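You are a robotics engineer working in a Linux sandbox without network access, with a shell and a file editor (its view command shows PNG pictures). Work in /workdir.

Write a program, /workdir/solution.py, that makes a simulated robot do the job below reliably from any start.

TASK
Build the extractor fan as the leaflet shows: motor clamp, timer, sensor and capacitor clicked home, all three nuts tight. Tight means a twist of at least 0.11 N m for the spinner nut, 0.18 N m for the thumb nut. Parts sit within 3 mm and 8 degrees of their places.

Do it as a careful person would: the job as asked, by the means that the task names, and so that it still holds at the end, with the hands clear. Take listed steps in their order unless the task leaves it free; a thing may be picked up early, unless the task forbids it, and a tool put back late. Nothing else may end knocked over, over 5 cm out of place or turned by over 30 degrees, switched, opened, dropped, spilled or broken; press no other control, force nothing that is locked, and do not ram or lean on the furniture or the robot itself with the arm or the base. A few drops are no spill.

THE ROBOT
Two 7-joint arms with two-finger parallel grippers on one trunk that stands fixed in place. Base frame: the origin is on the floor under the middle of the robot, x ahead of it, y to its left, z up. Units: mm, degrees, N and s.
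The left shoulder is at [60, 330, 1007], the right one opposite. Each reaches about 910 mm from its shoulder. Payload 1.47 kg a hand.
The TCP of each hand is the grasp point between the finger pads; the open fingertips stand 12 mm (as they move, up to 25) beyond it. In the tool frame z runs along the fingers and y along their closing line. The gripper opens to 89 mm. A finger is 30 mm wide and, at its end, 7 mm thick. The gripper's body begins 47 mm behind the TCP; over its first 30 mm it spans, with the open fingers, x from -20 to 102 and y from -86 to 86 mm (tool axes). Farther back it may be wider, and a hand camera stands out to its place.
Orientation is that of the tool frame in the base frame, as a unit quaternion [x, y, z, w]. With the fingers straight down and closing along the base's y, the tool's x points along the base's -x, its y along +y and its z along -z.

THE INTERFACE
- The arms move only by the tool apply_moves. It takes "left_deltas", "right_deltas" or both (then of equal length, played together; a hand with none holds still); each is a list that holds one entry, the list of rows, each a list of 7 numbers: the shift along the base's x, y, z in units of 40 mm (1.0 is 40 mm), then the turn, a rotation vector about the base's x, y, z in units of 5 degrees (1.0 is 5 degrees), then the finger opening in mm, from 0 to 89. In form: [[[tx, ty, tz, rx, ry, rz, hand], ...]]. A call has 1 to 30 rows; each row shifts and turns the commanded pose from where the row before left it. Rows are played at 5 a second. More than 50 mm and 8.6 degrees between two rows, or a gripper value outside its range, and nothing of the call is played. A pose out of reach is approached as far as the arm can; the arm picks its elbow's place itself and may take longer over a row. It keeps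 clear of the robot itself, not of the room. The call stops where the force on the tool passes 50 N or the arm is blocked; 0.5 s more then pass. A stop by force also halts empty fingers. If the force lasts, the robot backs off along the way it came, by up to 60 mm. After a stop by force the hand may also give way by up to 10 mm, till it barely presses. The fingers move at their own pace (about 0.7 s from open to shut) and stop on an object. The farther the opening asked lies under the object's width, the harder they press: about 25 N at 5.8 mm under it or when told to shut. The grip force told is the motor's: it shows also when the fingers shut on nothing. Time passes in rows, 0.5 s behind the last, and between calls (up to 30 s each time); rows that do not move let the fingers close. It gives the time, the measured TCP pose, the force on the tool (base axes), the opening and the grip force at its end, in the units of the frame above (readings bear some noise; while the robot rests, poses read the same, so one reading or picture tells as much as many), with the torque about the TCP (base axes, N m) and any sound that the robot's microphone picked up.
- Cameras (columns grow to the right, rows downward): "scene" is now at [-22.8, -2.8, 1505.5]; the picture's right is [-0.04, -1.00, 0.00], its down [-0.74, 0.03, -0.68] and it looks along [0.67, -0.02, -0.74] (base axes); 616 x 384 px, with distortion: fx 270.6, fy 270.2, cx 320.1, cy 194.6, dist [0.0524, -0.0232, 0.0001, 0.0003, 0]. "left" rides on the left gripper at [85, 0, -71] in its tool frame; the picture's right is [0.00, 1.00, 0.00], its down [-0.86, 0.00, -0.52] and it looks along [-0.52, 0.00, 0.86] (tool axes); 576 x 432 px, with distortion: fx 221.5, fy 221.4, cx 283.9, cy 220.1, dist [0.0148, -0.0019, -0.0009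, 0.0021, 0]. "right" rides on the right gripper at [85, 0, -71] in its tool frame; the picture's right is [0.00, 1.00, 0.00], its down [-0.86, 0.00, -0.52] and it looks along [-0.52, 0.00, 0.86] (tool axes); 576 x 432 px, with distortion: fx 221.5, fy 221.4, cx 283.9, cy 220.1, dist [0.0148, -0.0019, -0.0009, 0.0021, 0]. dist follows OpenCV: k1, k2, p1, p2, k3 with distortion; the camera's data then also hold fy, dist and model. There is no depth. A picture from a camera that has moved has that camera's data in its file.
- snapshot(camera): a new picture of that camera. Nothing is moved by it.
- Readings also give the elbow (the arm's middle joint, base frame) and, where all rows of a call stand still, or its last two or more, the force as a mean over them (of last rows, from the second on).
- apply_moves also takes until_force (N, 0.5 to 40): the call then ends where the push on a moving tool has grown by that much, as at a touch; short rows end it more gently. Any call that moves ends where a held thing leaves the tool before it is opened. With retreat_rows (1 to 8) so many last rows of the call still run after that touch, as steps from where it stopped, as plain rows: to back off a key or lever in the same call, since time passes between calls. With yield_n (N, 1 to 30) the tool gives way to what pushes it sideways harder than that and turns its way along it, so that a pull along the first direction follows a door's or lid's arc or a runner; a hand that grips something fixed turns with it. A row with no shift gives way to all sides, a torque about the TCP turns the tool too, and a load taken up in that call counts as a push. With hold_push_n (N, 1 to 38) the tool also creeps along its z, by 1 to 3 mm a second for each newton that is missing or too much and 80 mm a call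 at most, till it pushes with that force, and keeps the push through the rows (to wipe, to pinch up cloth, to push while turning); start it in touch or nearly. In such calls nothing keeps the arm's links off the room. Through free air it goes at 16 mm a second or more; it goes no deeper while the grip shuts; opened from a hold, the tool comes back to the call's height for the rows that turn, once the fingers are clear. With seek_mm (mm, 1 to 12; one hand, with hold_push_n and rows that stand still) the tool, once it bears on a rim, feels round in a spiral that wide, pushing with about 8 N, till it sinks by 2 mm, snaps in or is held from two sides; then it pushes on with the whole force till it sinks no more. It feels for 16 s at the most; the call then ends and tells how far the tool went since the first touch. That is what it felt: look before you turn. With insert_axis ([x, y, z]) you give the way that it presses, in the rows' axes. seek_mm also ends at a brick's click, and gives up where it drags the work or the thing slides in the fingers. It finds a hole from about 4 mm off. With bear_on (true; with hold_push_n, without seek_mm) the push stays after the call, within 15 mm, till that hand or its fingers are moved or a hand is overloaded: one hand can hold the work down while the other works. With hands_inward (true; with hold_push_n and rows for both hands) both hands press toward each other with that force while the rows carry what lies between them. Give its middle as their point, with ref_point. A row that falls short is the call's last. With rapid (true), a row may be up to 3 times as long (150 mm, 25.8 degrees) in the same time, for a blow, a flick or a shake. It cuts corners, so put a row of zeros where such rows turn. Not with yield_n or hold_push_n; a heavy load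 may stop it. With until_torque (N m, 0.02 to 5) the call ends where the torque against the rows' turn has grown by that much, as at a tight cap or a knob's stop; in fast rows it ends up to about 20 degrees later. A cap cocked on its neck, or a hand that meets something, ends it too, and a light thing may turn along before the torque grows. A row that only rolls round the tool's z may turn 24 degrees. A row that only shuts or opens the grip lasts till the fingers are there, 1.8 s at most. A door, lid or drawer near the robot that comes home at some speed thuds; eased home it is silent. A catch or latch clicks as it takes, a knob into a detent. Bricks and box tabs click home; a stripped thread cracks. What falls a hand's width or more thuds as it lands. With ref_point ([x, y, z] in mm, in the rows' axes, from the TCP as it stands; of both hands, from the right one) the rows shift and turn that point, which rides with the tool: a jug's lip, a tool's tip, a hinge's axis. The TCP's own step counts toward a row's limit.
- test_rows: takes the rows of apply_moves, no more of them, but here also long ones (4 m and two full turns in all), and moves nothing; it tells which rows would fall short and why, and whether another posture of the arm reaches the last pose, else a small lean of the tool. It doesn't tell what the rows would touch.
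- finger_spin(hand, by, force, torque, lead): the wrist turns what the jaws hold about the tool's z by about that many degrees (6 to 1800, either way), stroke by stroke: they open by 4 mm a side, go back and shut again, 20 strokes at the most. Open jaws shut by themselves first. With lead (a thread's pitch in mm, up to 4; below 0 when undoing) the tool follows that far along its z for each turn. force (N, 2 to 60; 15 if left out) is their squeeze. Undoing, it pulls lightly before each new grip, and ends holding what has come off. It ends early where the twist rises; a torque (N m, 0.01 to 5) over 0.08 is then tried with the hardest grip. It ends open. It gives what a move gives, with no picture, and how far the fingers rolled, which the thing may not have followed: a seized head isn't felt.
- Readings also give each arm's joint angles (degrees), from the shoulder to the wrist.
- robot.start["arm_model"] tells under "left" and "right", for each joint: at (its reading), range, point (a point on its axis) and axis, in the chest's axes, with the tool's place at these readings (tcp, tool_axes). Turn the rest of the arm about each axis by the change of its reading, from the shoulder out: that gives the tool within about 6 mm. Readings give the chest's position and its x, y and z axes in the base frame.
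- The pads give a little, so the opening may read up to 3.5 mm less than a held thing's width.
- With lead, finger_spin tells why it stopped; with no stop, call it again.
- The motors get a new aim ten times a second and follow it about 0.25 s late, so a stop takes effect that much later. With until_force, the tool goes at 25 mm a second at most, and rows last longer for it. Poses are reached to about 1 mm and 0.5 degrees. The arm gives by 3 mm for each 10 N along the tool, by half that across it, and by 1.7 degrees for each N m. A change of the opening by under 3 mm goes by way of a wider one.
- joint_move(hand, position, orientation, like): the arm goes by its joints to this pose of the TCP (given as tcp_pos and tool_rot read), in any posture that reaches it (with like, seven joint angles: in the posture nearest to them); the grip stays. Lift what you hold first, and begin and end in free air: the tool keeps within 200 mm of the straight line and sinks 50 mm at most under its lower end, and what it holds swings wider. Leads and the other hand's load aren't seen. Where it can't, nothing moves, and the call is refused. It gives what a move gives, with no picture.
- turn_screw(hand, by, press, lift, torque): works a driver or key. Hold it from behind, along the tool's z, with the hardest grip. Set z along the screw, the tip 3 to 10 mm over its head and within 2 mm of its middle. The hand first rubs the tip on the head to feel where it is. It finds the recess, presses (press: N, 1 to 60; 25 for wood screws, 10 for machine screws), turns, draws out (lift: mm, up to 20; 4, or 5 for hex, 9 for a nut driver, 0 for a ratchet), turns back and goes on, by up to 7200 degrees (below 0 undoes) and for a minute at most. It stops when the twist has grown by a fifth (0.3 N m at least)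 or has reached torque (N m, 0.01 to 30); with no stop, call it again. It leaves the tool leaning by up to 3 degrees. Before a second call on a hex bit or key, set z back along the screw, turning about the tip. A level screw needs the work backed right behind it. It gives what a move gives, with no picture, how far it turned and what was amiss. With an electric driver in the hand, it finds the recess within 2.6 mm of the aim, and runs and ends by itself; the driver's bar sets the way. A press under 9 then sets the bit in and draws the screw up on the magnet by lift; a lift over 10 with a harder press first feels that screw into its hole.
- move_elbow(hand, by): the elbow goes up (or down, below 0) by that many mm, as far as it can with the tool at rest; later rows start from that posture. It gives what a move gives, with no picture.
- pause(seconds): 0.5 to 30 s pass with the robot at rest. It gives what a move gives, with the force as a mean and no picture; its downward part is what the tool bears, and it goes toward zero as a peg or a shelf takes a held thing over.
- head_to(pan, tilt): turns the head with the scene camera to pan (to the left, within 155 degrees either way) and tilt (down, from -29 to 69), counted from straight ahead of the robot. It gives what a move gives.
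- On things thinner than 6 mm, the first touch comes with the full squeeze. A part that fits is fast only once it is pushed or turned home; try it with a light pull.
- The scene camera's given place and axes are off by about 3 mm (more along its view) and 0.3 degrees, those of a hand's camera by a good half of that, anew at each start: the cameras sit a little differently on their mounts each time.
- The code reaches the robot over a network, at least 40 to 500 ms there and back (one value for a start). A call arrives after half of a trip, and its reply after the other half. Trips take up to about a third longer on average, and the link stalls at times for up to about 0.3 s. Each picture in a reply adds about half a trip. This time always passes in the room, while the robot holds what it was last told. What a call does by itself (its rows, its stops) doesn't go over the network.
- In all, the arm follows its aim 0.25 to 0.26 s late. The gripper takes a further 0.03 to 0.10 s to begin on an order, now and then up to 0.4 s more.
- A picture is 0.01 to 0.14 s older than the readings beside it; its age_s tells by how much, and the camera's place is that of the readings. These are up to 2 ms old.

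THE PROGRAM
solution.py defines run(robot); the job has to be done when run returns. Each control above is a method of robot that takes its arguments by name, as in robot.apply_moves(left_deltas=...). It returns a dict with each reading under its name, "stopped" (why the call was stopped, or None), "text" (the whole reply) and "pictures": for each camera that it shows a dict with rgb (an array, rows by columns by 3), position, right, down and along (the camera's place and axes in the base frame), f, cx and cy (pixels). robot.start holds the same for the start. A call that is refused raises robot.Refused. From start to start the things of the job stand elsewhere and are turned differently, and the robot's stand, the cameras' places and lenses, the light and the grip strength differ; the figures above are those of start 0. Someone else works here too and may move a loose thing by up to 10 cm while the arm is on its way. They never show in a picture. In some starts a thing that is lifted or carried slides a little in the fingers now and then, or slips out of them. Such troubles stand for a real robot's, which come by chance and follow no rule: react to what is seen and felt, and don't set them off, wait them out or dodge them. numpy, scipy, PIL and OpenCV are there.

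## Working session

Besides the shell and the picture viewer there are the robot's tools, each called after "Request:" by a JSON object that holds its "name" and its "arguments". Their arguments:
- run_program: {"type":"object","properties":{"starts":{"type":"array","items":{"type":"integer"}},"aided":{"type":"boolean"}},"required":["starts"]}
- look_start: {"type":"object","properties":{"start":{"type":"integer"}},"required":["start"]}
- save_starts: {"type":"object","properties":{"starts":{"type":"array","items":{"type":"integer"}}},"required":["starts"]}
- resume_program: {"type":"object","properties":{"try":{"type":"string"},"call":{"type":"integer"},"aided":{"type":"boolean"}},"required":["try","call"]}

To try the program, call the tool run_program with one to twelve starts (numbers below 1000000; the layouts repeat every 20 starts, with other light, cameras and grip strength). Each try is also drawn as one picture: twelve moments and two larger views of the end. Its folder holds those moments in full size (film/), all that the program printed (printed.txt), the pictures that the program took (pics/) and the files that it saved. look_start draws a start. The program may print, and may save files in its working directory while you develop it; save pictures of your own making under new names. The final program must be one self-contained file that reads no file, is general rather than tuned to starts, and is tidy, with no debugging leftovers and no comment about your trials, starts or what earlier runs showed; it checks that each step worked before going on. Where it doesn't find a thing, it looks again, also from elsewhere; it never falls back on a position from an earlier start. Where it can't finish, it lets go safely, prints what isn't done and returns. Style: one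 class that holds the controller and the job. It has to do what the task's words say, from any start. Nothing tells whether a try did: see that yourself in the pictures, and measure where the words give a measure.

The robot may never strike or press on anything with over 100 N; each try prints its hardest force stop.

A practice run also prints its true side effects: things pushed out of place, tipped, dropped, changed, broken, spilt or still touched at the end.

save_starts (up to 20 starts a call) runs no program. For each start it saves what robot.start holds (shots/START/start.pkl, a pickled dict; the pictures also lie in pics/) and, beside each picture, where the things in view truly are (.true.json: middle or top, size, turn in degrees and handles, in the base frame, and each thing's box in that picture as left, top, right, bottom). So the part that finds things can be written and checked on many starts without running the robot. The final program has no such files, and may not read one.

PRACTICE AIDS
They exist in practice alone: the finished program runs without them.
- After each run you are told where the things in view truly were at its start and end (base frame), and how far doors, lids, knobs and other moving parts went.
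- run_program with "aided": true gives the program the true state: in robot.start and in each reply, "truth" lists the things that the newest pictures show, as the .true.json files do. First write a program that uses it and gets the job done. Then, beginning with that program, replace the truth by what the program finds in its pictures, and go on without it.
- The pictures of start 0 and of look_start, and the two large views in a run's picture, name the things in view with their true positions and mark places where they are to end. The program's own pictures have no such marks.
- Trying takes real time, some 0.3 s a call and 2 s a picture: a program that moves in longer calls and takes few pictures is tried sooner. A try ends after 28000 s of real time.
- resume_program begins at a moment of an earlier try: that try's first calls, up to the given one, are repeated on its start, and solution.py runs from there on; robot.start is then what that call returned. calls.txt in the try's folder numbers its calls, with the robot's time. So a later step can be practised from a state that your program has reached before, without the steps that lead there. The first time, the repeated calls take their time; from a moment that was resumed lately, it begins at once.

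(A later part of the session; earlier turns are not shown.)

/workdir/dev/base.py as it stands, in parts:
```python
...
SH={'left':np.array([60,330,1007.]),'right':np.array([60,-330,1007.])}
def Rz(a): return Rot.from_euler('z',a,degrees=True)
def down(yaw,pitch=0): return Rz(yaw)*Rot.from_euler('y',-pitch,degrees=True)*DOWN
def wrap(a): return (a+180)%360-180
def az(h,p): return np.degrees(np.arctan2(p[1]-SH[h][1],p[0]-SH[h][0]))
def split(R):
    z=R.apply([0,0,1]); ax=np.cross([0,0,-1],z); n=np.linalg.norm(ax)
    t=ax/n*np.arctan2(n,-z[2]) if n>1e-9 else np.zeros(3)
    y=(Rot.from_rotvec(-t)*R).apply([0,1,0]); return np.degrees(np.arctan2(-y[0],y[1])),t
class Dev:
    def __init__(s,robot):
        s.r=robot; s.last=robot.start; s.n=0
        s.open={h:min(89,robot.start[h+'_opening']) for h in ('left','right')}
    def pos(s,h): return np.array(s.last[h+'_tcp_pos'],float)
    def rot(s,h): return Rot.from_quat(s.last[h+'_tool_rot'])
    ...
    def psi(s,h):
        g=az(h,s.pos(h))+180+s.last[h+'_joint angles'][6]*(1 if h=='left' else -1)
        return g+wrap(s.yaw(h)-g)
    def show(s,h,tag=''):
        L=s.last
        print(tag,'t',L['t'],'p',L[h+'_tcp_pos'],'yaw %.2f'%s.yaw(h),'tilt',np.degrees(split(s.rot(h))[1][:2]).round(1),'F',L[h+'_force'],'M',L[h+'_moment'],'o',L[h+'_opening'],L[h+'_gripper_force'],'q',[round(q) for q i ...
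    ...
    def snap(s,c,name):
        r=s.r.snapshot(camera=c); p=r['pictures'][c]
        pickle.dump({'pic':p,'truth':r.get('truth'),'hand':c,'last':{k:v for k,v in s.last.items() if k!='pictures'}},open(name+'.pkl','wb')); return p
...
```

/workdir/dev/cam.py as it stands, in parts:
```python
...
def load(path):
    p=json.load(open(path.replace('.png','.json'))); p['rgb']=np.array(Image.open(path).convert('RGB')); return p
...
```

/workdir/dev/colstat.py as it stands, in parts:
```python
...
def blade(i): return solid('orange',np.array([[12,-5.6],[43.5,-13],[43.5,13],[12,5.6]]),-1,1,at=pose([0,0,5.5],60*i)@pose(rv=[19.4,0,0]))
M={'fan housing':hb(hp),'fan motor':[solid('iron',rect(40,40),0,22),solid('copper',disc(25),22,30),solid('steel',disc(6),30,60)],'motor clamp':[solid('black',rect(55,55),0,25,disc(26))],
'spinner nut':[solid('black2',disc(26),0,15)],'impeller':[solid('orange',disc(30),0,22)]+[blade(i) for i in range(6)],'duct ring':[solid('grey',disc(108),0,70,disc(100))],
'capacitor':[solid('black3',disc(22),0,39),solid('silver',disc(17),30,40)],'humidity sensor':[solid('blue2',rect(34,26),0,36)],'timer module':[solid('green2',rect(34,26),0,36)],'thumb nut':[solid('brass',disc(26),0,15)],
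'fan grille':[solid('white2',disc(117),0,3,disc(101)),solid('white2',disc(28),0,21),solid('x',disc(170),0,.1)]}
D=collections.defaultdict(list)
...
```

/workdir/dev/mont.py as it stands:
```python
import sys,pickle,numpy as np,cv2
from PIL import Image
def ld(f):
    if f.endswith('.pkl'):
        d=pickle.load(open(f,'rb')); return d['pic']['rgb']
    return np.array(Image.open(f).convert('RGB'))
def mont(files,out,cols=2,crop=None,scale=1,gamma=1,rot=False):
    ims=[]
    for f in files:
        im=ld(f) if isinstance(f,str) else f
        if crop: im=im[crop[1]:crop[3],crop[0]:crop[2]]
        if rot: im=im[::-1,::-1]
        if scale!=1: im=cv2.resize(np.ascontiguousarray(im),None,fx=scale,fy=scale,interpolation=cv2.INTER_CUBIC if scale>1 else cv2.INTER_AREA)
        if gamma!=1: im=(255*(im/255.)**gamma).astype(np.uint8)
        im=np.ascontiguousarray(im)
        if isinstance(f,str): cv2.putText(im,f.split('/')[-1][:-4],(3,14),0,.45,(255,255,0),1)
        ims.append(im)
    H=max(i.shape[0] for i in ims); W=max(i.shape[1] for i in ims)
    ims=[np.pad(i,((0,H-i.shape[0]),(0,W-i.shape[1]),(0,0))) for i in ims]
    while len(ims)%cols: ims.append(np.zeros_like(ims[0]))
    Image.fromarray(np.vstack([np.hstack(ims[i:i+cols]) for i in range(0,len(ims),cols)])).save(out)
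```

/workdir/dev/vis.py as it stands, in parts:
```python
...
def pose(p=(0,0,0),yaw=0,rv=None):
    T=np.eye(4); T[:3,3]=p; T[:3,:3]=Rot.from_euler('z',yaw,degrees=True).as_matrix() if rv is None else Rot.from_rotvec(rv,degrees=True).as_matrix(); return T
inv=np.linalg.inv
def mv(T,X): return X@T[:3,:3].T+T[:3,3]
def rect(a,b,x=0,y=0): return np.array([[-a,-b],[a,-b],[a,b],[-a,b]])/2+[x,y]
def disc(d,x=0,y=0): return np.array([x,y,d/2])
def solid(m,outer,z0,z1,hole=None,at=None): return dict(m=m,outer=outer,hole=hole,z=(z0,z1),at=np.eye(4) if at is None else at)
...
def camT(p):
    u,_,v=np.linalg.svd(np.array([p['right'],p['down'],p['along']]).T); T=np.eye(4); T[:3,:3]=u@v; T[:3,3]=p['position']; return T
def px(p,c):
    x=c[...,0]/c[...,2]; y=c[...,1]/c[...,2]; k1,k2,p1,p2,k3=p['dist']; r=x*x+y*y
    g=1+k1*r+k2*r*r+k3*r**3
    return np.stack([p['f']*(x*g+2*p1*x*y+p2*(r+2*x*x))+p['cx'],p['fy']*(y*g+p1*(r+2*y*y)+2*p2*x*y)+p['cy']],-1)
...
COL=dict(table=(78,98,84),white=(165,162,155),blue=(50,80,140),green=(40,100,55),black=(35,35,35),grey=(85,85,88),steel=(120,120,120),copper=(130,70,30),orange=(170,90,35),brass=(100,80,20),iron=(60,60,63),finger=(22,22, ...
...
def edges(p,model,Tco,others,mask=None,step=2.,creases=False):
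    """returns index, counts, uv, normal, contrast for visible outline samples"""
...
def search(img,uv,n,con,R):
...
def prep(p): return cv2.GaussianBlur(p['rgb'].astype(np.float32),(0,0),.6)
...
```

```bash
cd /workdir/dev; python3 - <<'E'
from vis import *
np.set_printoptions(precision=2,suppress=True)
N=np.eye(4); N[:3,:3]=np.array([[0,1,0],[-.8554,0,-.5180],[-.518,0,.8554]]).T; N[:3,3]=[85,0,-71]
for h in ('left','right'):
  A=[]
  for s in range(20):
    st=pickle.load(open(f'../shots/{s}/start.pkl','rb'))
    T=np.eye(4); T[:3,:3]=Rot.from_quat(st[h+'_tool_rot']).as_matrix(); T[:3,3]=st[h+'_tcp_pos']
    D=inv(N)@inv(T)@camT(st['pictures'][h]); A.append([*D[:3,3],*Rot.from_matrix(D[:3,:3]).as_rotvec(degrees=True)])
  A=np.array(A); print(h,A.mean(0),A.std(0),'start2',A[2])
E
cat > exp1.py <<'E'
# ---- experiment
TZ=740
def blade(i): return solid('orange',np.array([[12,-5.6],[43.5,-13],[43.5,13],[12,5.6]]),-1,1,at=pose([0,0,5.5],60*i)@pose(rv=[19.4,0,0]))
def housing():
    fx=-34;fl=4.3
    M=[solid('white',rect(216,148),0,fl,disc(100,fx)),solid('white',rect(215.6,147.6),0,12,rect(210,142)),solid('white',rect(104,8,fx),0,fl),solid('white',rect(8,104,fx),0,fl),solid('white',rect(56,56,fx),0,fl),
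       solid('white',rect(47,47,fx),fl,14,rect(41,41,fx)),solid('black',disc(29.5,74),fl,16.3,disc(23,74))]
    for m,s in (('green',1),('blue',-1)):
        M+=[solid(m,rect(41,33,74,s*46),fl,16.3,rect(35,27,74,s*46)),solid('white',disc(14,fx+s*50.91,s*50.91),fl,74),solid('white',disc(6,fx+s*50.91,s*50.91),74,94)]
    return M
def grille():
    M=[solid('white',disc(117),0,3,disc(101)),solid('white',disc(28),0,21)]
    for i in range(-4,5): M.append(solid('white',rect(2*np.sqrt(52**2-(i*10)**2),2,0,i*10),0,3))
    for s in (1,-1): M+=[solid('white',disc(24,s*50.91,s*50.91),0,3,disc(7.8,s*50.91,s*50.91)),solid('white',rect(14,15.7,s*59),0,3,at=pose(yaw=45))]
    return M
MOD={'fan housing':housing(),'fan motor':[solid('iron',rect(39,39),0.3,21.4),solid('copper',disc(24.6),22,29.7)],'motor clamp':[solid('black',rect(54.8,54.8),0,25)],
'spinner nut':[solid('black',disc(25.8),0.6,15.2)],'impeller':[solid('orange',disc(30),0,21.7),solid('dark',disc(6.3),0,21.8)]+[blade(i) for i in range(6)],'duct ring':[solid('grey',disc(107.4),0,69.5,disc(100))],
'capacitor':[solid('black',disc(21.8),0.5,39.4),solid('white',disc(17),30,40)],'humidity sensor':[solid('blue',rect(32.8,24.8),0.6,35.4)],'timer module':[solid('green',rect(32.8,24.8),0.6,35.4)],'thumb nut':[solid('brass',disc(26),0.8,15)],'fan grille':grille()}
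def tip(o): return np.sqrt(55**2-(o/2-9)**2)-30
COL['hand']=(0,0,0)
def handmask(v,o):
    m=np.zeros((432,576),np.uint8); m[376:]=1; t=tip(o); h=o/2
    for s in (1,-1):
        for (y0,y1,z0,z1,x) in ((-1.5,7.5,-37,0,15.5),(0,11.5,-45,-17,15.5),(0,20,-60,-36,18),(10,40,-68,-50,18)):
            P=np.array([[a,s*(h+b),t+c] for a in (-x,x) for b in (y0,y1) for c in (z0,z1)])
            cv2.fillConvexPoly(m,cv2.convexHull(px(v,mv(inv(NOM),P)).round().astype(np.int32)),1)
    return cv2.dilate(m,np.ones((5,5),np.uint8))>0
NOM=np.eye(4); NOM[:3,:3]=np.array([[0,1,0],[-.8554,0,-.5180],[-.518,0,.8554]]).T; NOM[:3,3]=[85,0,-71]
CAL={'right':pose([-.37,1.35,-.4],rv=[-.19,-.04,-.01]),'left':pose([1.39,-1.11,-.19],rv=[.1,-.11,0])}
def yawof(T): return np.degrees(np.arctan2(T[1,0],T[0,0]))
class X(Dev):
    def __init__(s,robot):
        super().__init__(robot); s.aim={h:s.T(h) for h in SH}; s.W={}
    def T(s,h):
        T=np.eye(4); T[:3,:3]=s.rot(h).as_matrix(); T[:3,3]=s.pos(h); return T
    def to(s,h,T,o=None,step=45,still=0,**k):
        if o is not None: s.open[h]=o
        A=s.aim[h]; y0,t0=split(Rot.from_matrix(A[:3,:3])); g=s.psi(h); y0=g+wrap(y0-g); y1,t1=split(Rot.from_matrix(T[:3,:3])); p=T[:3,3]; y1=az(h,p)+(y1-az(h,p))%360
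        d=p-A[:3,3]
        n=int(max(1,np.ceil(np.linalg.norm(d)/step),np.ceil((abs(y1-y0)+np.degrees(np.linalg.norm(t1-t0)))/8.3)))
        Rs=[Rot.from_rotvec(t0+(t1-t0)*i/n)*down(y0+(y1-y0)*i/n) for i in range(n+1)]
        rows=[[*(d/n/40),*((Rs[i+1]*Rs[i].inv()).as_rotvec(degrees=True)/5),s.open[h]] for i in range(n)]+[[0]*6+[s.open[h]]]*still
        for i in range(0,len(rows),30): s.rows(h,rows[i:i+30],**k)
        s.aim[h]=T.copy()
        if s.last['stopped'] or k.get('hold_push_n'): s.aim[h][2,3]=s.pos(h)[2]
        if any('out of reach' in x for x in s.last): print('SHORT'); s.aim[h]=s.T(h)
    def by(s,h,d,**k): s.to(h,pose(d)@s.aim[h],**k)
    def pic(s,h,name):
        p=s.snap(h,name); p['T']=camT(p)@CAL[h]; p['img']=prep(p); p['mask']=handmask(p,s.last[h+'_opening']); return p
    def fit(s,v,n,T,sig=(20,20,0,0,0,20),extra=(),it=(5,3,2,1.5,1.5)):
        Ci=inv(v['T']); sig=np.array(sig,float); fr=np.flatnonzero(sig); x=np.zeros(6)
        oth=[(q,Ci@Tw@q['at']) for m,Tw in s.W.items() if m!=n for q in MOD[m]]
        f=lambda x:Ci@T@pose(x[:3],rv=x[3:])
        for R in it:
            k,cs,P,uv,nn,con=edges(v,MOD[n]+list(extra),f(x),oth,v['mask']); off,st=search(v['img'],uv,nn,con,R); w0=np.clip((st-2)/8,0,1)
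            J=np.array([((px(v,mv(f(x+.01*np.eye(6)[i]),P))-uv)*nn).sum(1)/.01 for i in fr]).T; dx=np.zeros(len(fr)); w=w0
            for _ in range(6):
                dx=np.linalg.solve(J.T@(J*w[:,None])+np.diag(1/sig[fr]**2),J.T@(off*w)-x[fr]/sig[fr]**2); e=off-J@dx; w=w0/(1+(e/(.25*R))**2)
            x[fr]+=dx
        print('   fit',n,x.round(2),'n',len(e),'good %.2f'%np.mean((np.abs(e)<.7)&(st>3)))
        return T@pose(x[:3],rv=x[3:])
def tool(p,yaw):
    T=np.eye(4); T[:3,:3]=down(yaw).as_matrix(); T[:3,3]=p; return T
def pick(d,h,n,gyaw,width,tipz,off=0,tag='',shut=0):
    T=d.W[n]; c=T[:3,3]; d.by(h,[0,0,max(0,880-d.aim[h][2,3])])
    G=lambda T:tool(T[:3,3]+Rz(yawof(T)+gyaw).apply([0,off,tipz+tip(width)]),yawof(T)+gyaw)
    A=G(T); A[2,3]=880; d.to(h,A,o=min(89,width+24)); d.to(h,pose([0,0,45])@G(T),still=2)
    d.W[n]=T=d.fit(d.pic(h,n+tag+'_0'),n,T,(20,20,0,0,0,20 if n not in('capacitor','spinner nut','thumb nut','duct ring') else 0))
    d.to(h,G(T),step=15,until_force=6); d.show(h,'at '+n); print('   err',(d.pos(h)-d.aim[h][:3,3]).round(2))
    d.by(h,[0,0,0],o=shut,still=2); d.show(h,'shut')
    T=d.fit(d.pic(h,n+tag+'_1'),n,T,(20,20,0,0,0,20 if n not in('capacitor','spinner nut','thumb nut','duct ring') else 0),it=(3,2,1.5))
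    rel=inv(d.T(h))@T; print('   rel',rel[:3,3].round(2)); d.by(h,[0,0,130],step=25); d.show(h,'up'); return rel
def place(d,h,n,rel,seat,syaw,entry,err=(0,0),tag=''):
    H='fan housing'; S=lambda:d.W[H]@pose(seat,syaw)
    def G(dz,e=(0,0)):
        T=pose([e[0],e[1],dz])@S()@inv(rel); return tool(T[:3,3],split(Rot.from_matrix(T[:3,:3]))[0])
    A=G(0); z=max(d.aim[h][2,3],A[2,3]+entry+30); d.by(h,[0,0,z-d.aim[h][2,3]]); A[2,3]=z; d.to(h,A); d.to(h,G(entry+6),step=25,still=2)
    v=d.pic(h,n+tag+'_2'); d.W[n]=d.T(h)@rel; d.W[H]=d.fit(v,H,d.W[H]); d.fit(v,n,d.T(h)@rel,(3,3,3,3,3,3),it=(3,2,1.5)); d.fit(v,n,d.T(h)@rel,(3,3,0,0,0,3),it=(3,2,1.5))
    for e in err:
        d.to(h,G(entry+4,e)); d.to(h,G(-1,e),step=1.5,until_force=4); d.show(h,f'ins {e}'); dz=(d.T(h)@rel)[2,3]-S()[2,3]; print('   above seat',dz.round(2),'err',(d.pos(h)-d.aim[h][:3,3]).round(2))
        if e is not err[-1]:
            d.by(h,[0,0,entry+6-dz],step=5); d.W[n]=d.T(h)@rel; d.W[H]=d.fit(d.pic(h,n+tag+'_2b'),H,d.W[H])
    return S
def press(d,h,n,rel,S):
    for F in (10,20,30):
        d.by(h,[0,0,0],still=6,hold_push_n=F); d.show(h,f'push {F}'); print('   above seat',((d.T(h)@rel)[2,3]-S()[2,3]).round(2))
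        if 'click' in d.last['text']: break
def leave(d,h,n,o,S):
    d.by(h,[0,0,0],o=o,still=1); d.by(h,[0,0,100],step=25); d.show(h,'left'); d.W[n]=S()
    r=d.pic(h,n+'_3'); print('   truth',[(t['name'],t['centre'],t['yaw'],t['tilt'],t['foot_top_z']) for t in pickle.load(open(n+'_3.pkl','rb'))['truth'] if t['name'] in (n,'fan housing')])
def park(d,h): d.to(h,tool([330,480 if h=='left' else -480,1020],90 if h=='left' else -90))
def world(d):
    for t in d.r.snapshot(camera='scene')['truth']:
        if t['name']=='thumb nut' and t['centre'][1]>-300: continue
        d.W[t['name']]=pose([t['centre'][0],t['centre'][1],t['foot_top_z'][0]],t['yaw'])
E
cat > run1.py <<'E'
def run(robot):
    d=X(robot); park(d,'left'); park(d,'right'); world(d); d.snap('scene','scene')
    h='left'; n='fan motor'; rel=pick(d,h,n,90,40,12.5)
    S=place(d,h,n,rel,[-34,0,4],90,10.5,[(2,0),(0,1.2),(0,0)]); press(d,h,n,rel,S); leave(d,h,n,54,S)
    n='motor clamp'; rel=pick(d,h,n,180,55,8,shut=43)
    S=place(d,h,n,rel,[-34,0,4],0,22,[(0,0)]); press(d,h,n,rel,S); leave(d,h,n,68,S); park(d,h)
    h='right'
    n='timer module'; rel=pick(d,h,n,0,26,17)
    S=place(d,h,n,rel,[74,46,4],180,12.5,[(2,0),(0,1.2),(0,0)]); press(d,h,n,rel,S); leave(d,h,n,38,S)
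    n='humidity sensor'; rel=pick(d,h,n,0,26,17)
    S=place(d,h,n,rel,[74,-46,4],0,12.5,[(0,0)]); press(d,h,n,rel,S); leave(d,h,n,38,S)
    n='capacitor'; rel=pick(d,h,n,-135,22,18)
    S=place(d,h,n,rel,[74,0,4],45,12.5,[(2,0),(0,1.2),(0,0)]); press(d,h,n,rel,S); leave(d,h,n,34,S); park(d,h)
    h='left'; n='impeller'; rel=pick(d,h,n,180,30,12)
    S=place(d,h,n,rel,[-34,0,34],0,30,[(2,0),(0,1.2),(0,0)]); leave(d,h,n,42,S)
    n='spinner nut'; rel=pick(d,h,n,-135,26,3)
    S=place(d,h,n,rel,[-34,0,56],0,8,[(0,0)])
    print('CALLS done')
E
cat base.py vis.py exp1.py run1.py > ../solution.py
```

```text
left [ 0.22 -0.33 -0.35  0.04 -0.    0.02] [1.02 0.99 0.68 0.04 0.05 0.06] start2 [-0.8   1.3   0.55  0.03  0.02  0.1 ]
right [-0.28 -0.76  0.92  0.03 -0.    0.01] [0.82 0.44 0.39 0.04 0.05 0.06] start2 [ 1.1  -0.66  0.89  0.02  0.03  0.12]
```

Request:
{"name": "run_program", "arguments": {"starts": [2], "aided": true}}

```text
start 2: the program ran to its end; ended at 256 s after 169 calls; force stops 1, the hardest at 50 N; side effects: extractor spinner is still touched; picture: runs/005_start2/film.png
truly, at the start (base frame, mm): fan housing middle [597.0, -96.0, 787.0], turned -82.0 degrees; fan motor middle [466.0, 268.0, 770.0], turned 4.0 degrees; impeller middle [677.0, 109.0, 751.0], turned -101.0 degrees; duct ring middle [704.0, 316.0, 775.0], turned -166.0 degrees; fan grille middle [747.0, -359.0, 751.0], turned 88.0 degrees; motor clamp middle [509.0, 88.0, 753.0], turned -68.0 degrees; timer module middle [546.0, -345.0, 758.0], turned -72.0 degrees; humidity sensor middle [714.0, -583.0, 758.0], turned -154.0 degrees; capacitor middle [634.0, -500.0, 760.0], turned 55.0 degrees; spinner nut middle [564.0, 221.0, 748.0], turned -133.0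 degrees; thumb nut middle [776.0, -155.0, 748.0], turned 93.0 degrees; thumb nut middle [516.0, -405.0, 748.0], turned -29.0 degrees
truly, at the end (base frame, mm): fan housing middle [597.0, -95.0, 787.0], turned -81.0 degrees; fan motor middle [592.0, -62.0, 776.0], turned 9.0 degrees; impeller middle [591.0, -61.0, 785.0], turned -85.0 degrees; duct ring middle [704.0, 316.0, 775.0], turned -166.0 degrees; fan grille middle [747.0, -359.0, 751.0], turned 88.0 degrees; motor clamp middle [592.0, -61.0, 759.0], turned -81.0 degrees; timer module middle [655.0, -161.0, 769.0], turned 99.0 degrees; humidity sensor middle [564.0, -175.0, 765.0], turned -81.0 degrees; capacitor middle [609.0, -168.0, 767.0], turned -24.0 degrees; spinner nut middle [590.0, -65.0, 814.0], turned -81.0 degrees; thumb nut middle [516.0, -405.0, 748.0], turned -29.0 degrees; fan leaflet middle [937.0, -5.0, 873.0], turned -98.0 degrees
2) t 225.5 p [591.7, -62.4, 808.0] yaw 99.24 tilt [ 0.  -0.3] F [1.3, -0.2, 2.8] M [0.01, -0.01, -0.03] o 30.4 27.2 q [37, 47, -1, 74, 1, 58, -45] stop None {'stops so far': '1, the hardest at 50 N'}
   above seat 0.1 err [-0.38 -1.82  1.1 ]
   fit fan housing [-0.04 -0.08  0.    0.    0.    0.02] n 729 good 0.77
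ins (0, 0) t 232.1 p [591.6, -63.3, 828.7] yaw 99.24 tilt [ 0.2 -0.1] F [-0.4, 0.5, 1.3] M [0.09, 0.02, -0.01] o 30.4 27.2 q [37, 46, -1, 72, 0, 61, -44] stop stopped in row 11 (left hand): the force on the tool changed by as much as was asked; the commanded pose now lies on the row's line, as far along as the tool got {'stops so far': '1, the hardest at 50 N'}
   above seat 20.8 err [-0.38 -1.54  0.  ]
left t 235.2 p [589.9, -62.8, 929.5] yaw 99.24 tilt [ 0.2 -0.1] F [0.6, 1.1, -0.5] M [-0.01, 0.02, 0.0] o 42.0 0.0 q [37, 41, 0, 64, 0, 75, -44] stop None {'stops so far': '1, the hardest at 50 N'}
   truth [('fan housing', [597.0, -95.0, 787.0], -81.0, 0, [740.0, 834.0]), ('impeller', [591.0, -61.0, 785.0], -85.0, 0, [774.0, 796.0])]
   fit spinner nut [-0.41  1.36  0.    0.    0.    0.  ] n 76 good 0.96
at spinner nut t 242.7 p [564.4, 218.3, 767.0] yaw 92.11 tilt [ 0.1 -0.2] F [0.3, 1.3, -0.3] M [0.01, 0.03, 0.03] o 50.3 0.1 q [17, 26, -5, 118, 3, 36, -78] stop None {'stops so far': '1, the hardest at 50 N'}
   err [-0.87 -2.07 -0.85]
shut t 244.3 p [564.3, 218.3, 766.9] yaw 92.11 tilt [ 0.1 -0.2] F [0.5, -0.6, -0.4] M [0.04, -0.02, -0.02] o 25.2 28.0 q [17, 26, -5, 118, 3, 36, -78] stop None {'stops so far': '1, the hardest at 50 N'}
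   fit spinner nut [-0.65  1.07  0.    0.    0.    0.  ] n 36 good 0.56
   rel [-1.7  -2.15 26.91]
up t 246.5 p [562.1, 218.1, 897.8] yaw 92.11 tilt [ 0.1 -0.2] F [-0.3, 0.3, 0.8] M [0.0, 0.01, 0.02] o 25.2 27.7 q [17, 13, -5, 113, 1, 54, -76] stop None {'stops so far': '1, the hardest at 50 N'}
   fit fan housing [ 0.43 -0.13  0.    0.    0.   -0.1 ] n 772 good 0.75
   fit spinner nut [ 0.68 -2.04 -2.1   0.76 -0.23 -0.  ] n 35 good 0.97
   fit spinner nut [ 1.83 -0.01  0.    0.    0.    0.  ] n 36 good 0.67
ins (0, 0) t 255.9 p [592.1, -66.3, 832.7] yaw 143.89 tilt [0.3 0.1] F [0.3, 0.5, -0.1] M [-0.01, 0.04, 0.01] o 25.2 28.0 q [40, 47, -5, 71, 4, 63, -1] stop stopped in row 5 (left hand): the force on the tool changed by as much as was asked; the commanded pose now lies on the row's line, as far along as the tool got {'stops so far': '1, the hardest at 50 N'}
   above seat 9.8 err [-1.2  -2.03  0.  ]
CALLS done
```

```bash
cd /workdir; cat > dev/pp.sh <<'E'
sed -e 's/stopped in row \([0-9]*\) ([a-z]* hand): the force on the tool changed by as much as was asked; the commanded pose now lies on the row.s line, as far along as the tool got/TOUCH\1/' -e "s/{'stops so far[^}]*}//" -e 's/stop None//' -e 's/ q \[[^]]*\]//' -e 's/  */ /g' $1
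E
bash dev/pp.sh runs/005_start2/printed.txt | cut -c1-330
```

```text
 fit fan motor [ 1.04 -0.33 0. 0. 0. 0.12] n 183 good 0.49
at fan motor t 13.3 p [465.9, 268.9, 776.3] yaw 93.97 tilt [0.2 0. ] F [-0.2, 0.2, -0.1] M [-0.03, 0.0, -0.01] o 64.0 0.1 {}
 err [-1.16 1.16 -0.09]
shut t 15.0 p [465.9, 269.0, 776.4] yaw 93.97 tilt [ 0.2 -0.1] F [-0.5, -0.5, -0.5] M [0.02, -0.01, 0.01] o 39.9 28.0 {}
 fit fan motor [ 0.23 0.03 0. 0. 0. -0.69] n 145 good 0.60
 rel [ 1.46 -1.25 36.4 ]
up t 17.2 p [467.4, 265.6, 907.7] yaw 93.89 tilt [0.2 0. ] F [-0.8, -0.2, -1.9] M [0.0, 0.01, 0.02] o 39.9 27.2 {}
 fit fan housing [0.2 0.83 0. 0. 0. 0.31] n 1042 good 0.59
 fit fan motor [-0.02 0.42 -2. 0.92 0.63 -0.12] n 150 good 0.42
 fit fan motor [-0.17 -2.2 0. 0. 0. 3.35] n 151 good 0.44
ins (2, 0) t 26.3 p [593.0, -61.2, 791.1] yaw 99.01 tilt [-0.2 -0. ] F [-0.6, -0.3, -2.0] M [0.04, 0.01, 0.02] o 39.9 27.6 stop TOUCH6 {}
 above seat 10.71 err [-0.45 0.15 0. ]
 fit fan housing [ 0.14 0.11 0. 0. 0. -0.03] n 1092 good 0.66
ins (0, 1.2) t 31.9 p [591.0, -60.3, 782.5] yaw 98.92 tilt [-0.2 -0. ] F [0.1, -1.4, -0.8] M [-0.04, -0.04, -0.01] o 39.9 27.8 stop TOUCH11 {}
 above seat 2.11 err [-0.6 -0.04 0. ]
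 fit fan housing [-1.31 -0.11 0. 0. 0. 0.5 ] n 1089 good 0.68
ins (0, 0) t 37.6 p [590.9, -60.6, 782.5] yaw 99.41 tilt [-0.2 -0. ] F [0.8, 0.0, -2.1] M [-0.01, 0.0, 0.01] o 39.9 28.2 stop TOUCH11 {}
 above seat 2.11 err [-0.1 -0.36 0. ]
push 10 t 39.7 p [591.1, -60.8, 782.4] yaw 99.24 tilt [ 0.1 -0.1] F [-4.3, 4.3, 7.8] M [0.21, 0.09, -0.08] o 39.9 28.2 {}
 above seat 2.0
push 20 t 41.7 p [591.4, -60.8, 782.3] yaw 99.17 tilt [ 0. -0.2] F [-8.7, 7.7, 18.0] M [0.26, 0.29, -0.15] o 39.9 27.9 {}
 above seat 1.91
push 30 t 43.8 p [592.2, -62.0, 780.1] yaw 99.08 tilt [-0.1 -0.2] F [-13.4, 10.7, 28.6] M [0.26, 0.43, -0.18] o 39.9 28.5 {}
 above seat -0.29
left t 47.9 p [591.4, -60.7, 859.8] yaw 99.08 tilt [-0.1 -0.2] F [0.2, -0.5, -0.1] M [0.0, -0.01, 0.01] o 53.4 0.0 {}
 truth [('fan housing', [597.0, -95.0, 787.0], -81.0, 0, [740.0, 834.0]), ('fan motor', [592.0, -62.0, 776.0], 9.0, 0, [746.0, 806.0])]
 fit motor clamp [0.58 0.89 0. 0. 0. 0.21] n 192 good 1.00
at motor clamp t 56.4 p [510.1, 87.8, 756.3] yaw 111.76 tilt [-0.2 -0. ] F [0.2, 0.8, 2.4] M [0.01, 0.08, -0.04] o 78.9 0.4 stop TOUCH4 {}
 err [0.06 0. 0. ]
shut t 57.9 p [509.8, 85.1, 762.2] yaw 112.17 tilt [-0.2 -0. ] F [-3.7, 0.6, 12.6] M [0.04, 0.14, 0.03] o 54.5 28.3 {}
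 fit motor clamp [ 0.33 -0.38 0. 0. 0. -0.11] n 114 good 1.00
 rel [-2.14 -0.88 22.19]
up t 60.1 p [508.1, 88.0, 885.5] yaw 112.17 tilt [0. 0.] F [-0.2, -0.1, -0.9] M [-0.02, -0.03, 0.02] o 54.5 27.9 {}
 fit fan housing [0.38 0.13 0. 0. 0. 0.06] n 974 good 0.60
 fit motor clamp [-0.77 -0.07 0.01 -0.43 -0.38 0.38] n 110 good 1.00
 fit motor clamp [-0.81 0.02 0. 0. 0. 0.11] n 111 good 1.00
ins (0, 0) t 70.6 p [592.4, -64.3, 768.2] yaw 98.60 tilt [-0.2 -0.3] F [-0.4, 0.1, 1.2] M [-0.09, 0.02, 0.01] o 54.5 27.4 stop TOUCH18 {'heard': 'snap'}
 above seat 2.0 err [ 0.28 -0.44 0. ]
push 10 t 72.6 p [592.4, -64.3, 768.2] yaw 98.60 tilt [-0.2 -0.3] F [-4.5, 1.7, 8.9] M [0.07, 0.16, 0.02] o 54.5 27.9 {}
 above seat 2.0
push 20 t 74.7 p [592.5, -64.3, 768.2] yaw 98.60 tilt [-0.2 -0.3] F [-10.3, 7.7, 19.8] M [0.16, 0.29, 0.0] o 54.5 27.8 {}
 above seat 2.0
push 30 t 76.7 p [592.5, -64.4, 767.9] yaw 98.51 tilt [-0.1 -0.2] F [-14.2, 9.4, 29.9] M [0.18, 0.55, -0.03] o 55.3 28.0 {}
 above seat 1.7
left t 80.5 p [592.6, -64.2, 848.3] yaw 98.51 tilt [-0.3 -0.2] F [-0.8, -0.3, 0.0] M [0.01, 0.01, 0.02] o 68.1 0.1 {}
 truth [('fan housing', [597.0, -95.0, 787.0], -81.0, 0, [740.0, 834.0]), ('motor clamp', [592.0, -61.0, 759.0], -81.0, 0, [746.0, 772.0])]
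 fit timer module [-1.3 0.63 0. 0. 0. 0.69] n 112 good 0.88
at timer module t 91.7 p [545.4, -342.8, 780.2] yaw -71.45 tilt [ 0.2 -0.1] F [0.0, -0.9, 0.0] M [-0.01, -0.01, -0.02] o 49.9 0.2 {}
 err [-0.79 0.77 -1.65]
shut t 93.3 p [545.2, -342.8, 780.3] yaw -71.45 tilt [ 0.2 -0.1] F [0.3, 0.4, 0.5] M [-0.02, 0.01, -0.02] o 26.1 28.0 {}
 fit timer module [-0.01 0.07 0. 0. 0. -0.41] n 55 good 0.73
 rel [-1.14 0.64 40.3 ]
up t 95.5 p [545.8, -344.2, 911.4] yaw -71.45 tilt [ 0.2 -0.1] F [-0.3, -0.1, -1.0] M [0.01, -0.02, 0.0] o 26.1 27.8 {}
 fit fan housing [-2.03 -0.55 0. 0. 0. -0.2 ] n 553 good 0.64
 fit timer module [ 2.54 0.02 -0.56 -0.51 0.38 0.51] n 34 good 0.65
 fit timer module [2.17 0.03 0. 0. 0. 0.64] n 34 good 0.59
ins (2, 0) t 106.5 p [657.3, -161.5, 798.4] yaw 99.01 tilt [0.2 0. ] F [-0.3, 0.0, 0.8] M [-0.02, 0.01, 0.01] o 26.1 27.8 stop TOUCH3 {}
 above seat 14.1 err [ 0.77 -0.99 0. ]
 fit fan housing [ 0.11 -0.09 0. 0. 0. -0.01] n 574 good 0.69
ins (0, 1.2) t 110.4 p [655.0, -159.4, 798.1] yaw 99.01 tilt [0.2 0. ] F [-0.1, 0.1, 0.1] M [-0.01, -0.01, 0.02] o 26.1 28.0 stop TOUCH5 {}
 above seat 13.8 err [0.56 0.05 0. ]
 fit fan housing [-0.29 -0.08 0. 0. 0. 0.21] n 574 good 0.71
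ins (0, 0) t 114.2 p [654.8, -159.9, 798.1] yaw 99.01 tilt [0.2 0. ] F [0.8, -0.2, 0.1] M [0.02, 0.04, 0.02] o 26.1 27.2 stop TOUCH5 {}
 above seat 13.8 err [0.23 0.26 0. ]
push 10 t 116.3 p [655.8, -159.1, 797.7] yaw 99.08 tilt [ 0.2 -0.1] F [-2.4, -1.6, 10.8] M [0.05, 0.14, -0.02] o 26.1 27.9 {}
 above seat 13.4
push 20 t 118.3 p [656.0, -158.8, 797.7] yaw 98.92 tilt [ 0.3 -0.2] F [-6.8, -2.8, 19.7] M [0.07, 0.3, -0.07] o 26.1 28.1 {}
 above seat 13.4
push 30 t 120.4 p [656.1, -158.7, 797.3] yaw 98.76 tilt [ 0.3 -0.4] F [-11.2, -4.7, 29.6] M [0.02, 0.35, -0.14] o 26.1 27.8 {}
 above seat 13.0
left t 123.9 p [656.8, -161.0, 877.5] yaw 99.41 tilt [-0.2 0.1] F [-0.1, 0.6, 0.6] M [0.04, 0.02, 0.01] o 38.0 0.0 {}
 truth [('fan housing', [597.0, -95.0, 787.0], -81.0, 0, [740.0, 834.0]), ('timer module', [654.0, -162.0, 769.0], 99.0, 24, [746.0, 792.0])]
 fit humidity sensor [-1.12 -1.23 0. 0. 0. -0.67] n 122 good 0.89
at humidity sensor t 132.7 p [715.4, -580.4, 762.9] yaw -154.46 tilt [0.1 0. ] F [-1.3, -0.2, 1.7] M [-0.15, -0.11, -0.02] o 49.8 0.1 {}
 err [ 0.93 1. -18.95]
shut t 134.4 p [715.6, -580.7, 765.3] yaw -154.46 tilt [-0.1 -0.1] F [2.1, 0.6, 2.7] M [0.01, 0.01, 0.0] o 26.0 27.6 {}
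 fit humidity sensor [-1.09 0.01 0. 0. 0. -0.72] n 35 good 0.49
 rel [-0.27 0.1 25.3 ]
up t 136.5 p [713.8, -580.2, 893.7] yaw -154.46 tilt [ 0. -0.1] F [0.1, -0.4, -0.7] M [0.04, 0.01, -0.01] o 26.0 28.2 {}
 fit fan housing [1.38 0.61 0. 0. 0. 0.15] n 672 good 0.57
 fit humidity sensor [-1.45 0. 1.19 -0.3 -0.5 0.23] n 36 good 0.58
 fit humidity sensor [0.48 0. 0. 0. 0. 0.6 ] n 36 good 0.50
ins (0, 0) t 145.0 p [562.9, -173.0, 783.1] yaw -79.86 tilt [-0.2 -0. ] F [-3.3, -1.2, 5.7] M [0.06, 0.1, 0.05] o 26.0 28.0 stop TOUCH3 {}
 above seat 13.8 err [-0.67 1.55 0. ]
push 10 t 147.1 p [562.9, -173.0, 783.0] yaw -79.77 tilt [-0.1 -0.1] F [-5.7, -1.4, 11.0] M [0.01, 0.14, 0.02] o 26.0 27.8 {}
 above seat 13.7
push 20 t 149.1 p [563.0, -172.9, 782.9] yaw -79.77 tilt [-0.2 -0. ] F [-9.8, -5.5, 20.6] M [-0.12, 0.24, 0.01] o 26.0 28.3 {}
 above seat 13.6
push 30 t 151.2 p [563.1, -172.9, 782.9] yaw -79.77 tilt [-0.2 -0. ] F [-13.3, -6.9, 29.4] M [-0.09, 0.3, 0.05] o 26.0 27.7 {}
 above seat 13.6
left t 154.7 p [564.5, -175.8, 870.5] yaw -80.02 tilt [-0.1 -0.2] F [-0.3, -0.1, 0.1] M [0.02, -0.01, 0.01] o 38.1 0.0 {}
 truth [('fan housing', [597.0, -95.0, 787.0], -81.0, 0, [740.0, 834.0]), ('humidity sensor', [564.0, -175.0, 765.0], -81.0, 0, [747.0, 783.0])]
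 fit capacitor [1.12 0.82 0. 0. 0. 0. ] n 137 good 0.98
at capacitor t 162.4 p [634.3, -498.6, 770.3] yaw -79.86 tilt [-0.1 -0.1] F [0.7, 0.0, -0.1] M [-0.01, 0.01, -0.01] o 45.9 0.1 {}
 err [ 3.300e-01 1.000e-02 -1.266e+01]
shut t 164.1 p [634.2, -498.7, 770.2] yaw -79.86 tilt [-0.1 -0.1] F [-0.4, 0.1, -0.1] M [0.02, -0.01, 0.02] o 22.1 27.8 {}
 fit capacitor [ 0.46 -0.71 0. 0. 0. 0. ] n 46 good 0.89
 rel [-0. 0.58 30.2 ]
up t 166.5 p [634.9, -498.7, 899.6] yaw -80.02 tilt [-0.1 -0.1] F [0.5, 0.3, 0.5] M [-0.03, 0.0, -0.02] o 22.1 28.3 {}
 fit fan housing [-0.82 -0.59 0. 0. 0. -0.02] n 589 good 0.64
 fit capacitor [-1.43 0.32 0.56 -0.32 -0.6 0. ] n 30 good 0.50
 fit capacitor [-2.4 -0.09 0. 0. 0. -0. ] n 28 good 0.50
ins (2, 0) t 175.6 p [611.1, -166.2, 786.2] yaw -170.60 tilt [-0.2 -0. ] F [-1.2, -0.7, -0.4] M [-0.01, -0.02, 0.01] o 21.8 27.9 stop TOUCH6 
 above seat 12.0 err [0.68 0.03 0. ]
 fit fan housing [-0.07 0.31 0. 0. 0. -0.01] n 650 good 0.70
ins (0, 1.2) t 180.0 p [610.3, -166.4, 785.9] yaw -170.60 tilt [-0.3 -0. ] F [-0.8, -2.1, 0.3] M [-0.01, -0.01, 0.04] o 21.8 27.9 stop TOUCH6 
 above seat 11.7 err [ 1.6 -1.49 0. ]
 fit fan housing [ 0.23 -0.13 0. 0. 0. 0. ] n 664 good 0.70
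ins (0, 0) t 184.8 p [609.7, -167.5, 783.0] yaw -170.60 tilt [-0.1 -0. ] F [-0.1, 0.5, 0.2] M [0.0, 0.01, 0.0] o 21.8 28.1 stop TOUCH8 
 above seat 8.8 err [ 1.09 -1.14 0. ]
push 10 t 186.8 p [609.8, -167.5, 783.0] yaw -170.48 tilt [-0.1 -0. ] F [-3.8, -3.3, 10.3] M [0.02, 0.13, 0.04] o 21.8 27.8 
 above seat 8.8
push 20 t 188.9 p [609.9, -167.4, 782.9] yaw -170.48 tilt [-0.1 -0. ] F [-9.9, -4.9, 21.0] M [0.0, 0.26, 0.09] o 21.8 27.6 
 above seat 8.7
push 30 t 190.9 p [609.9, -167.4, 782.9] yaw -170.36 tilt [-0.1 -0. ] F [-12.9, -7.9, 30.6] M [-0.02, 0.39, 0.12] o 21.8 28.0 
 above seat 8.7
left t 194.2 p [609.9, -167.3, 866.3] yaw -170.82 tilt [-0.1 -0. ] F [0.0, -0.5, 0.1] M [0.0, 0.03, 0.02] o 33.5 0.0 
 truth [('fan housing', [597.0, -95.0, 787.0], -81.0, 0, [740.0, 834.0]), ('capacitor', [609.0, -168.0, 767.0], -24.0, 0, [747.0, 787.0])]
 fit impeller [ 0.08 0.95 0. 0. 0. -0.05] n 388 good 0.79
at impeller t 205.2 p [678.0, 108.0, 771.8] yaw 79.13 tilt [0. 0.2] F [-0.1, -0.1, 1.2] M [0.0, -0.02, 0.0] o 53.9 0.0 stop TOUCH4 
 err [ 0.08 -0.74 0. ]
shut t 207.3 p [677.9, 107.6, 773.9] yaw 78.88 tilt [-0. -0.3] F [1.2, -0.2, 3.6] M [0.02, 0.02, -0.01] o 30.4 27.4 
 fit impeller [ 0.56 1.56 0. 0. 0. -0.3 ] n 336 good 0.76
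 rel [-0.54 -1.16 33.91]
up t 209.7 p [677.1, 106.3, 901.0] yaw 78.88 tilt [-0. -0.2] F [0.2, -0.8, -0.3] M [0.03, 0.0, -0.03] o 30.4 27.3 
 fit fan housing [ 1.22 1.08 0. 0. 0. -0.01] n 732 good 0.79
 fit impeller [ 0.83 -0.2 0.1 0.05 -0.31 -0.37] n 334 good 0.63
 fit impeller [ 0.65 -0.25 0. 0. 0. -0.28] n 338 good 0.62
ins (2, 0) t 217.4 p [592.9, -64.0, 838.6] yaw 99.24 tilt [ 0.2 -0.1] F [-0.6, 0.1, 0.1] M [0.04, 0.01, -0.01] o 30.4 27.1 stop TOUCH5 
 above seat 30.7 err [-0.93 -1.9 0. ]
 fit fan housing [-0.28 0.3 0. 0. 0. 0.01] n 711 good 0.81
ins (0, 1.2) t 225.5 p [591.7, -62.4, 808.0] yaw 99.24 tilt [ 0. -0.3] F [1.3, -0.2, 2.8] M [0.01, -0.01, -0.03] o 30.4 27.2 
 above seat 0.1 err [-0.38 -1.82 1.1 ]
 fit fan housing [-0.04 -0.08 0. 0. 0. 0.02] n 729 good 0.77
ins (0, 0) t 232.1 p [591.6, -63.3, 828.7] yaw 99.24 tilt [ 0.2 -0.1] F [-0.4, 0.5, 1.3] M [0.09, 0.02, -0.01] o 30.4 27.2 stop TOUCH11 
 above seat 20.8 err [-0.38 -1.54 0. ]
left t 235.2 p [589.9, -62.8, 929.5] yaw 99.24 tilt [ 0.2 -0.1] F [0.6, 1.1, -0.5] M [-0.01, 0.02, 0.0] o 42.0 0.0 
 truth [('fan housing', [597.0, -95.0, 787.0], -81.0, 0, [740.0, 834.0]), ('impeller', [591.0, -61.0, 785.0], -85.0, 0, [774.0, 796.0])]
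 fit spinner nut [-0.41 1.36 0. 0. 0. 0. ] n 76 good 0.96
at spinner nut t 242.7 p [564.4, 218.3, 767.0] yaw 92.11 tilt [ 0.1 -0.2] F [0.3, 1.3, -0.3] M [0.01, 0.03, 0.03] o 50.3 0.1 
 err [-0.87 -2.07 -0.85]
shut t 244.3 p [564.3, 218.3, 766.9] yaw 92.11 tilt [ 0.1 -0.2] F [0.5, -0.6, -0.4] M [0.04, -0.02, -0.02] o 25.2 28.0 
 fit spinner nut [-0.65 1.07 0. 0. 0. 0. ] n 36 good 0.56
 rel [-1.7 -2.15 26.91]
up t 246.5 p [562.1, 218.1, 897.8] yaw 92.11 tilt [ 0.1 -0.2] F [-0.3, 0.3, 0.8] M [0.0, 0.01, 0.02] o 25.2 27.7 
 fit fan housing [ 0.43 -0.13 0. 0. 0. -0.1 ] n 772 good 0.75
 fit spinner nut [ 0.68 -2.04 -2.1 0.76 -0.23 -0. ] n 35 good 0.97
 fit spinner nut [ 1.83 -0.01 0. 0. 0. 0. ] n 36 good 0.67
ins (0, 0) t 255.9 p [592.1, -66.3, 832.7] yaw 143.89 tilt [0.3 0.1] F [0.3, 0.5, -0.1] M [-0.01, 0.04, 0.01] o 25.2 28.0 stop TOUCH5 
 above seat 9.8 err [-1.2 -2.03 0. ]
CALLS done
```

```bash
cd /workdir/dev; python3 -c "
from mont import *
R='../runs/005_start2/'
mont([R+n+'_'+k+'.pkl' for n in ('timer module','fan motor','spinner nut','capacitor') for k in ('1','2')]+[R+'timer module_2b.pkl',R+'timer module_3.pkl',R+'impeller_2.pkl',R+'motor clamp_2.pkl'],'t.png',4,crop=(184,110,384,330),scale=2.4,gamma=.7)
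"; grep -n "stop " ../runs/005_start2/printed.txt | grep -v "stop None" | grep -v "changed by as much" | head; grep -n -m1 "stops so far" ../runs/005_start2/printed.txt | cut -c1-50
```

```text
103:ins (2, 0) t 175.6 p [611.1, -166.2, 786.2] ya
```

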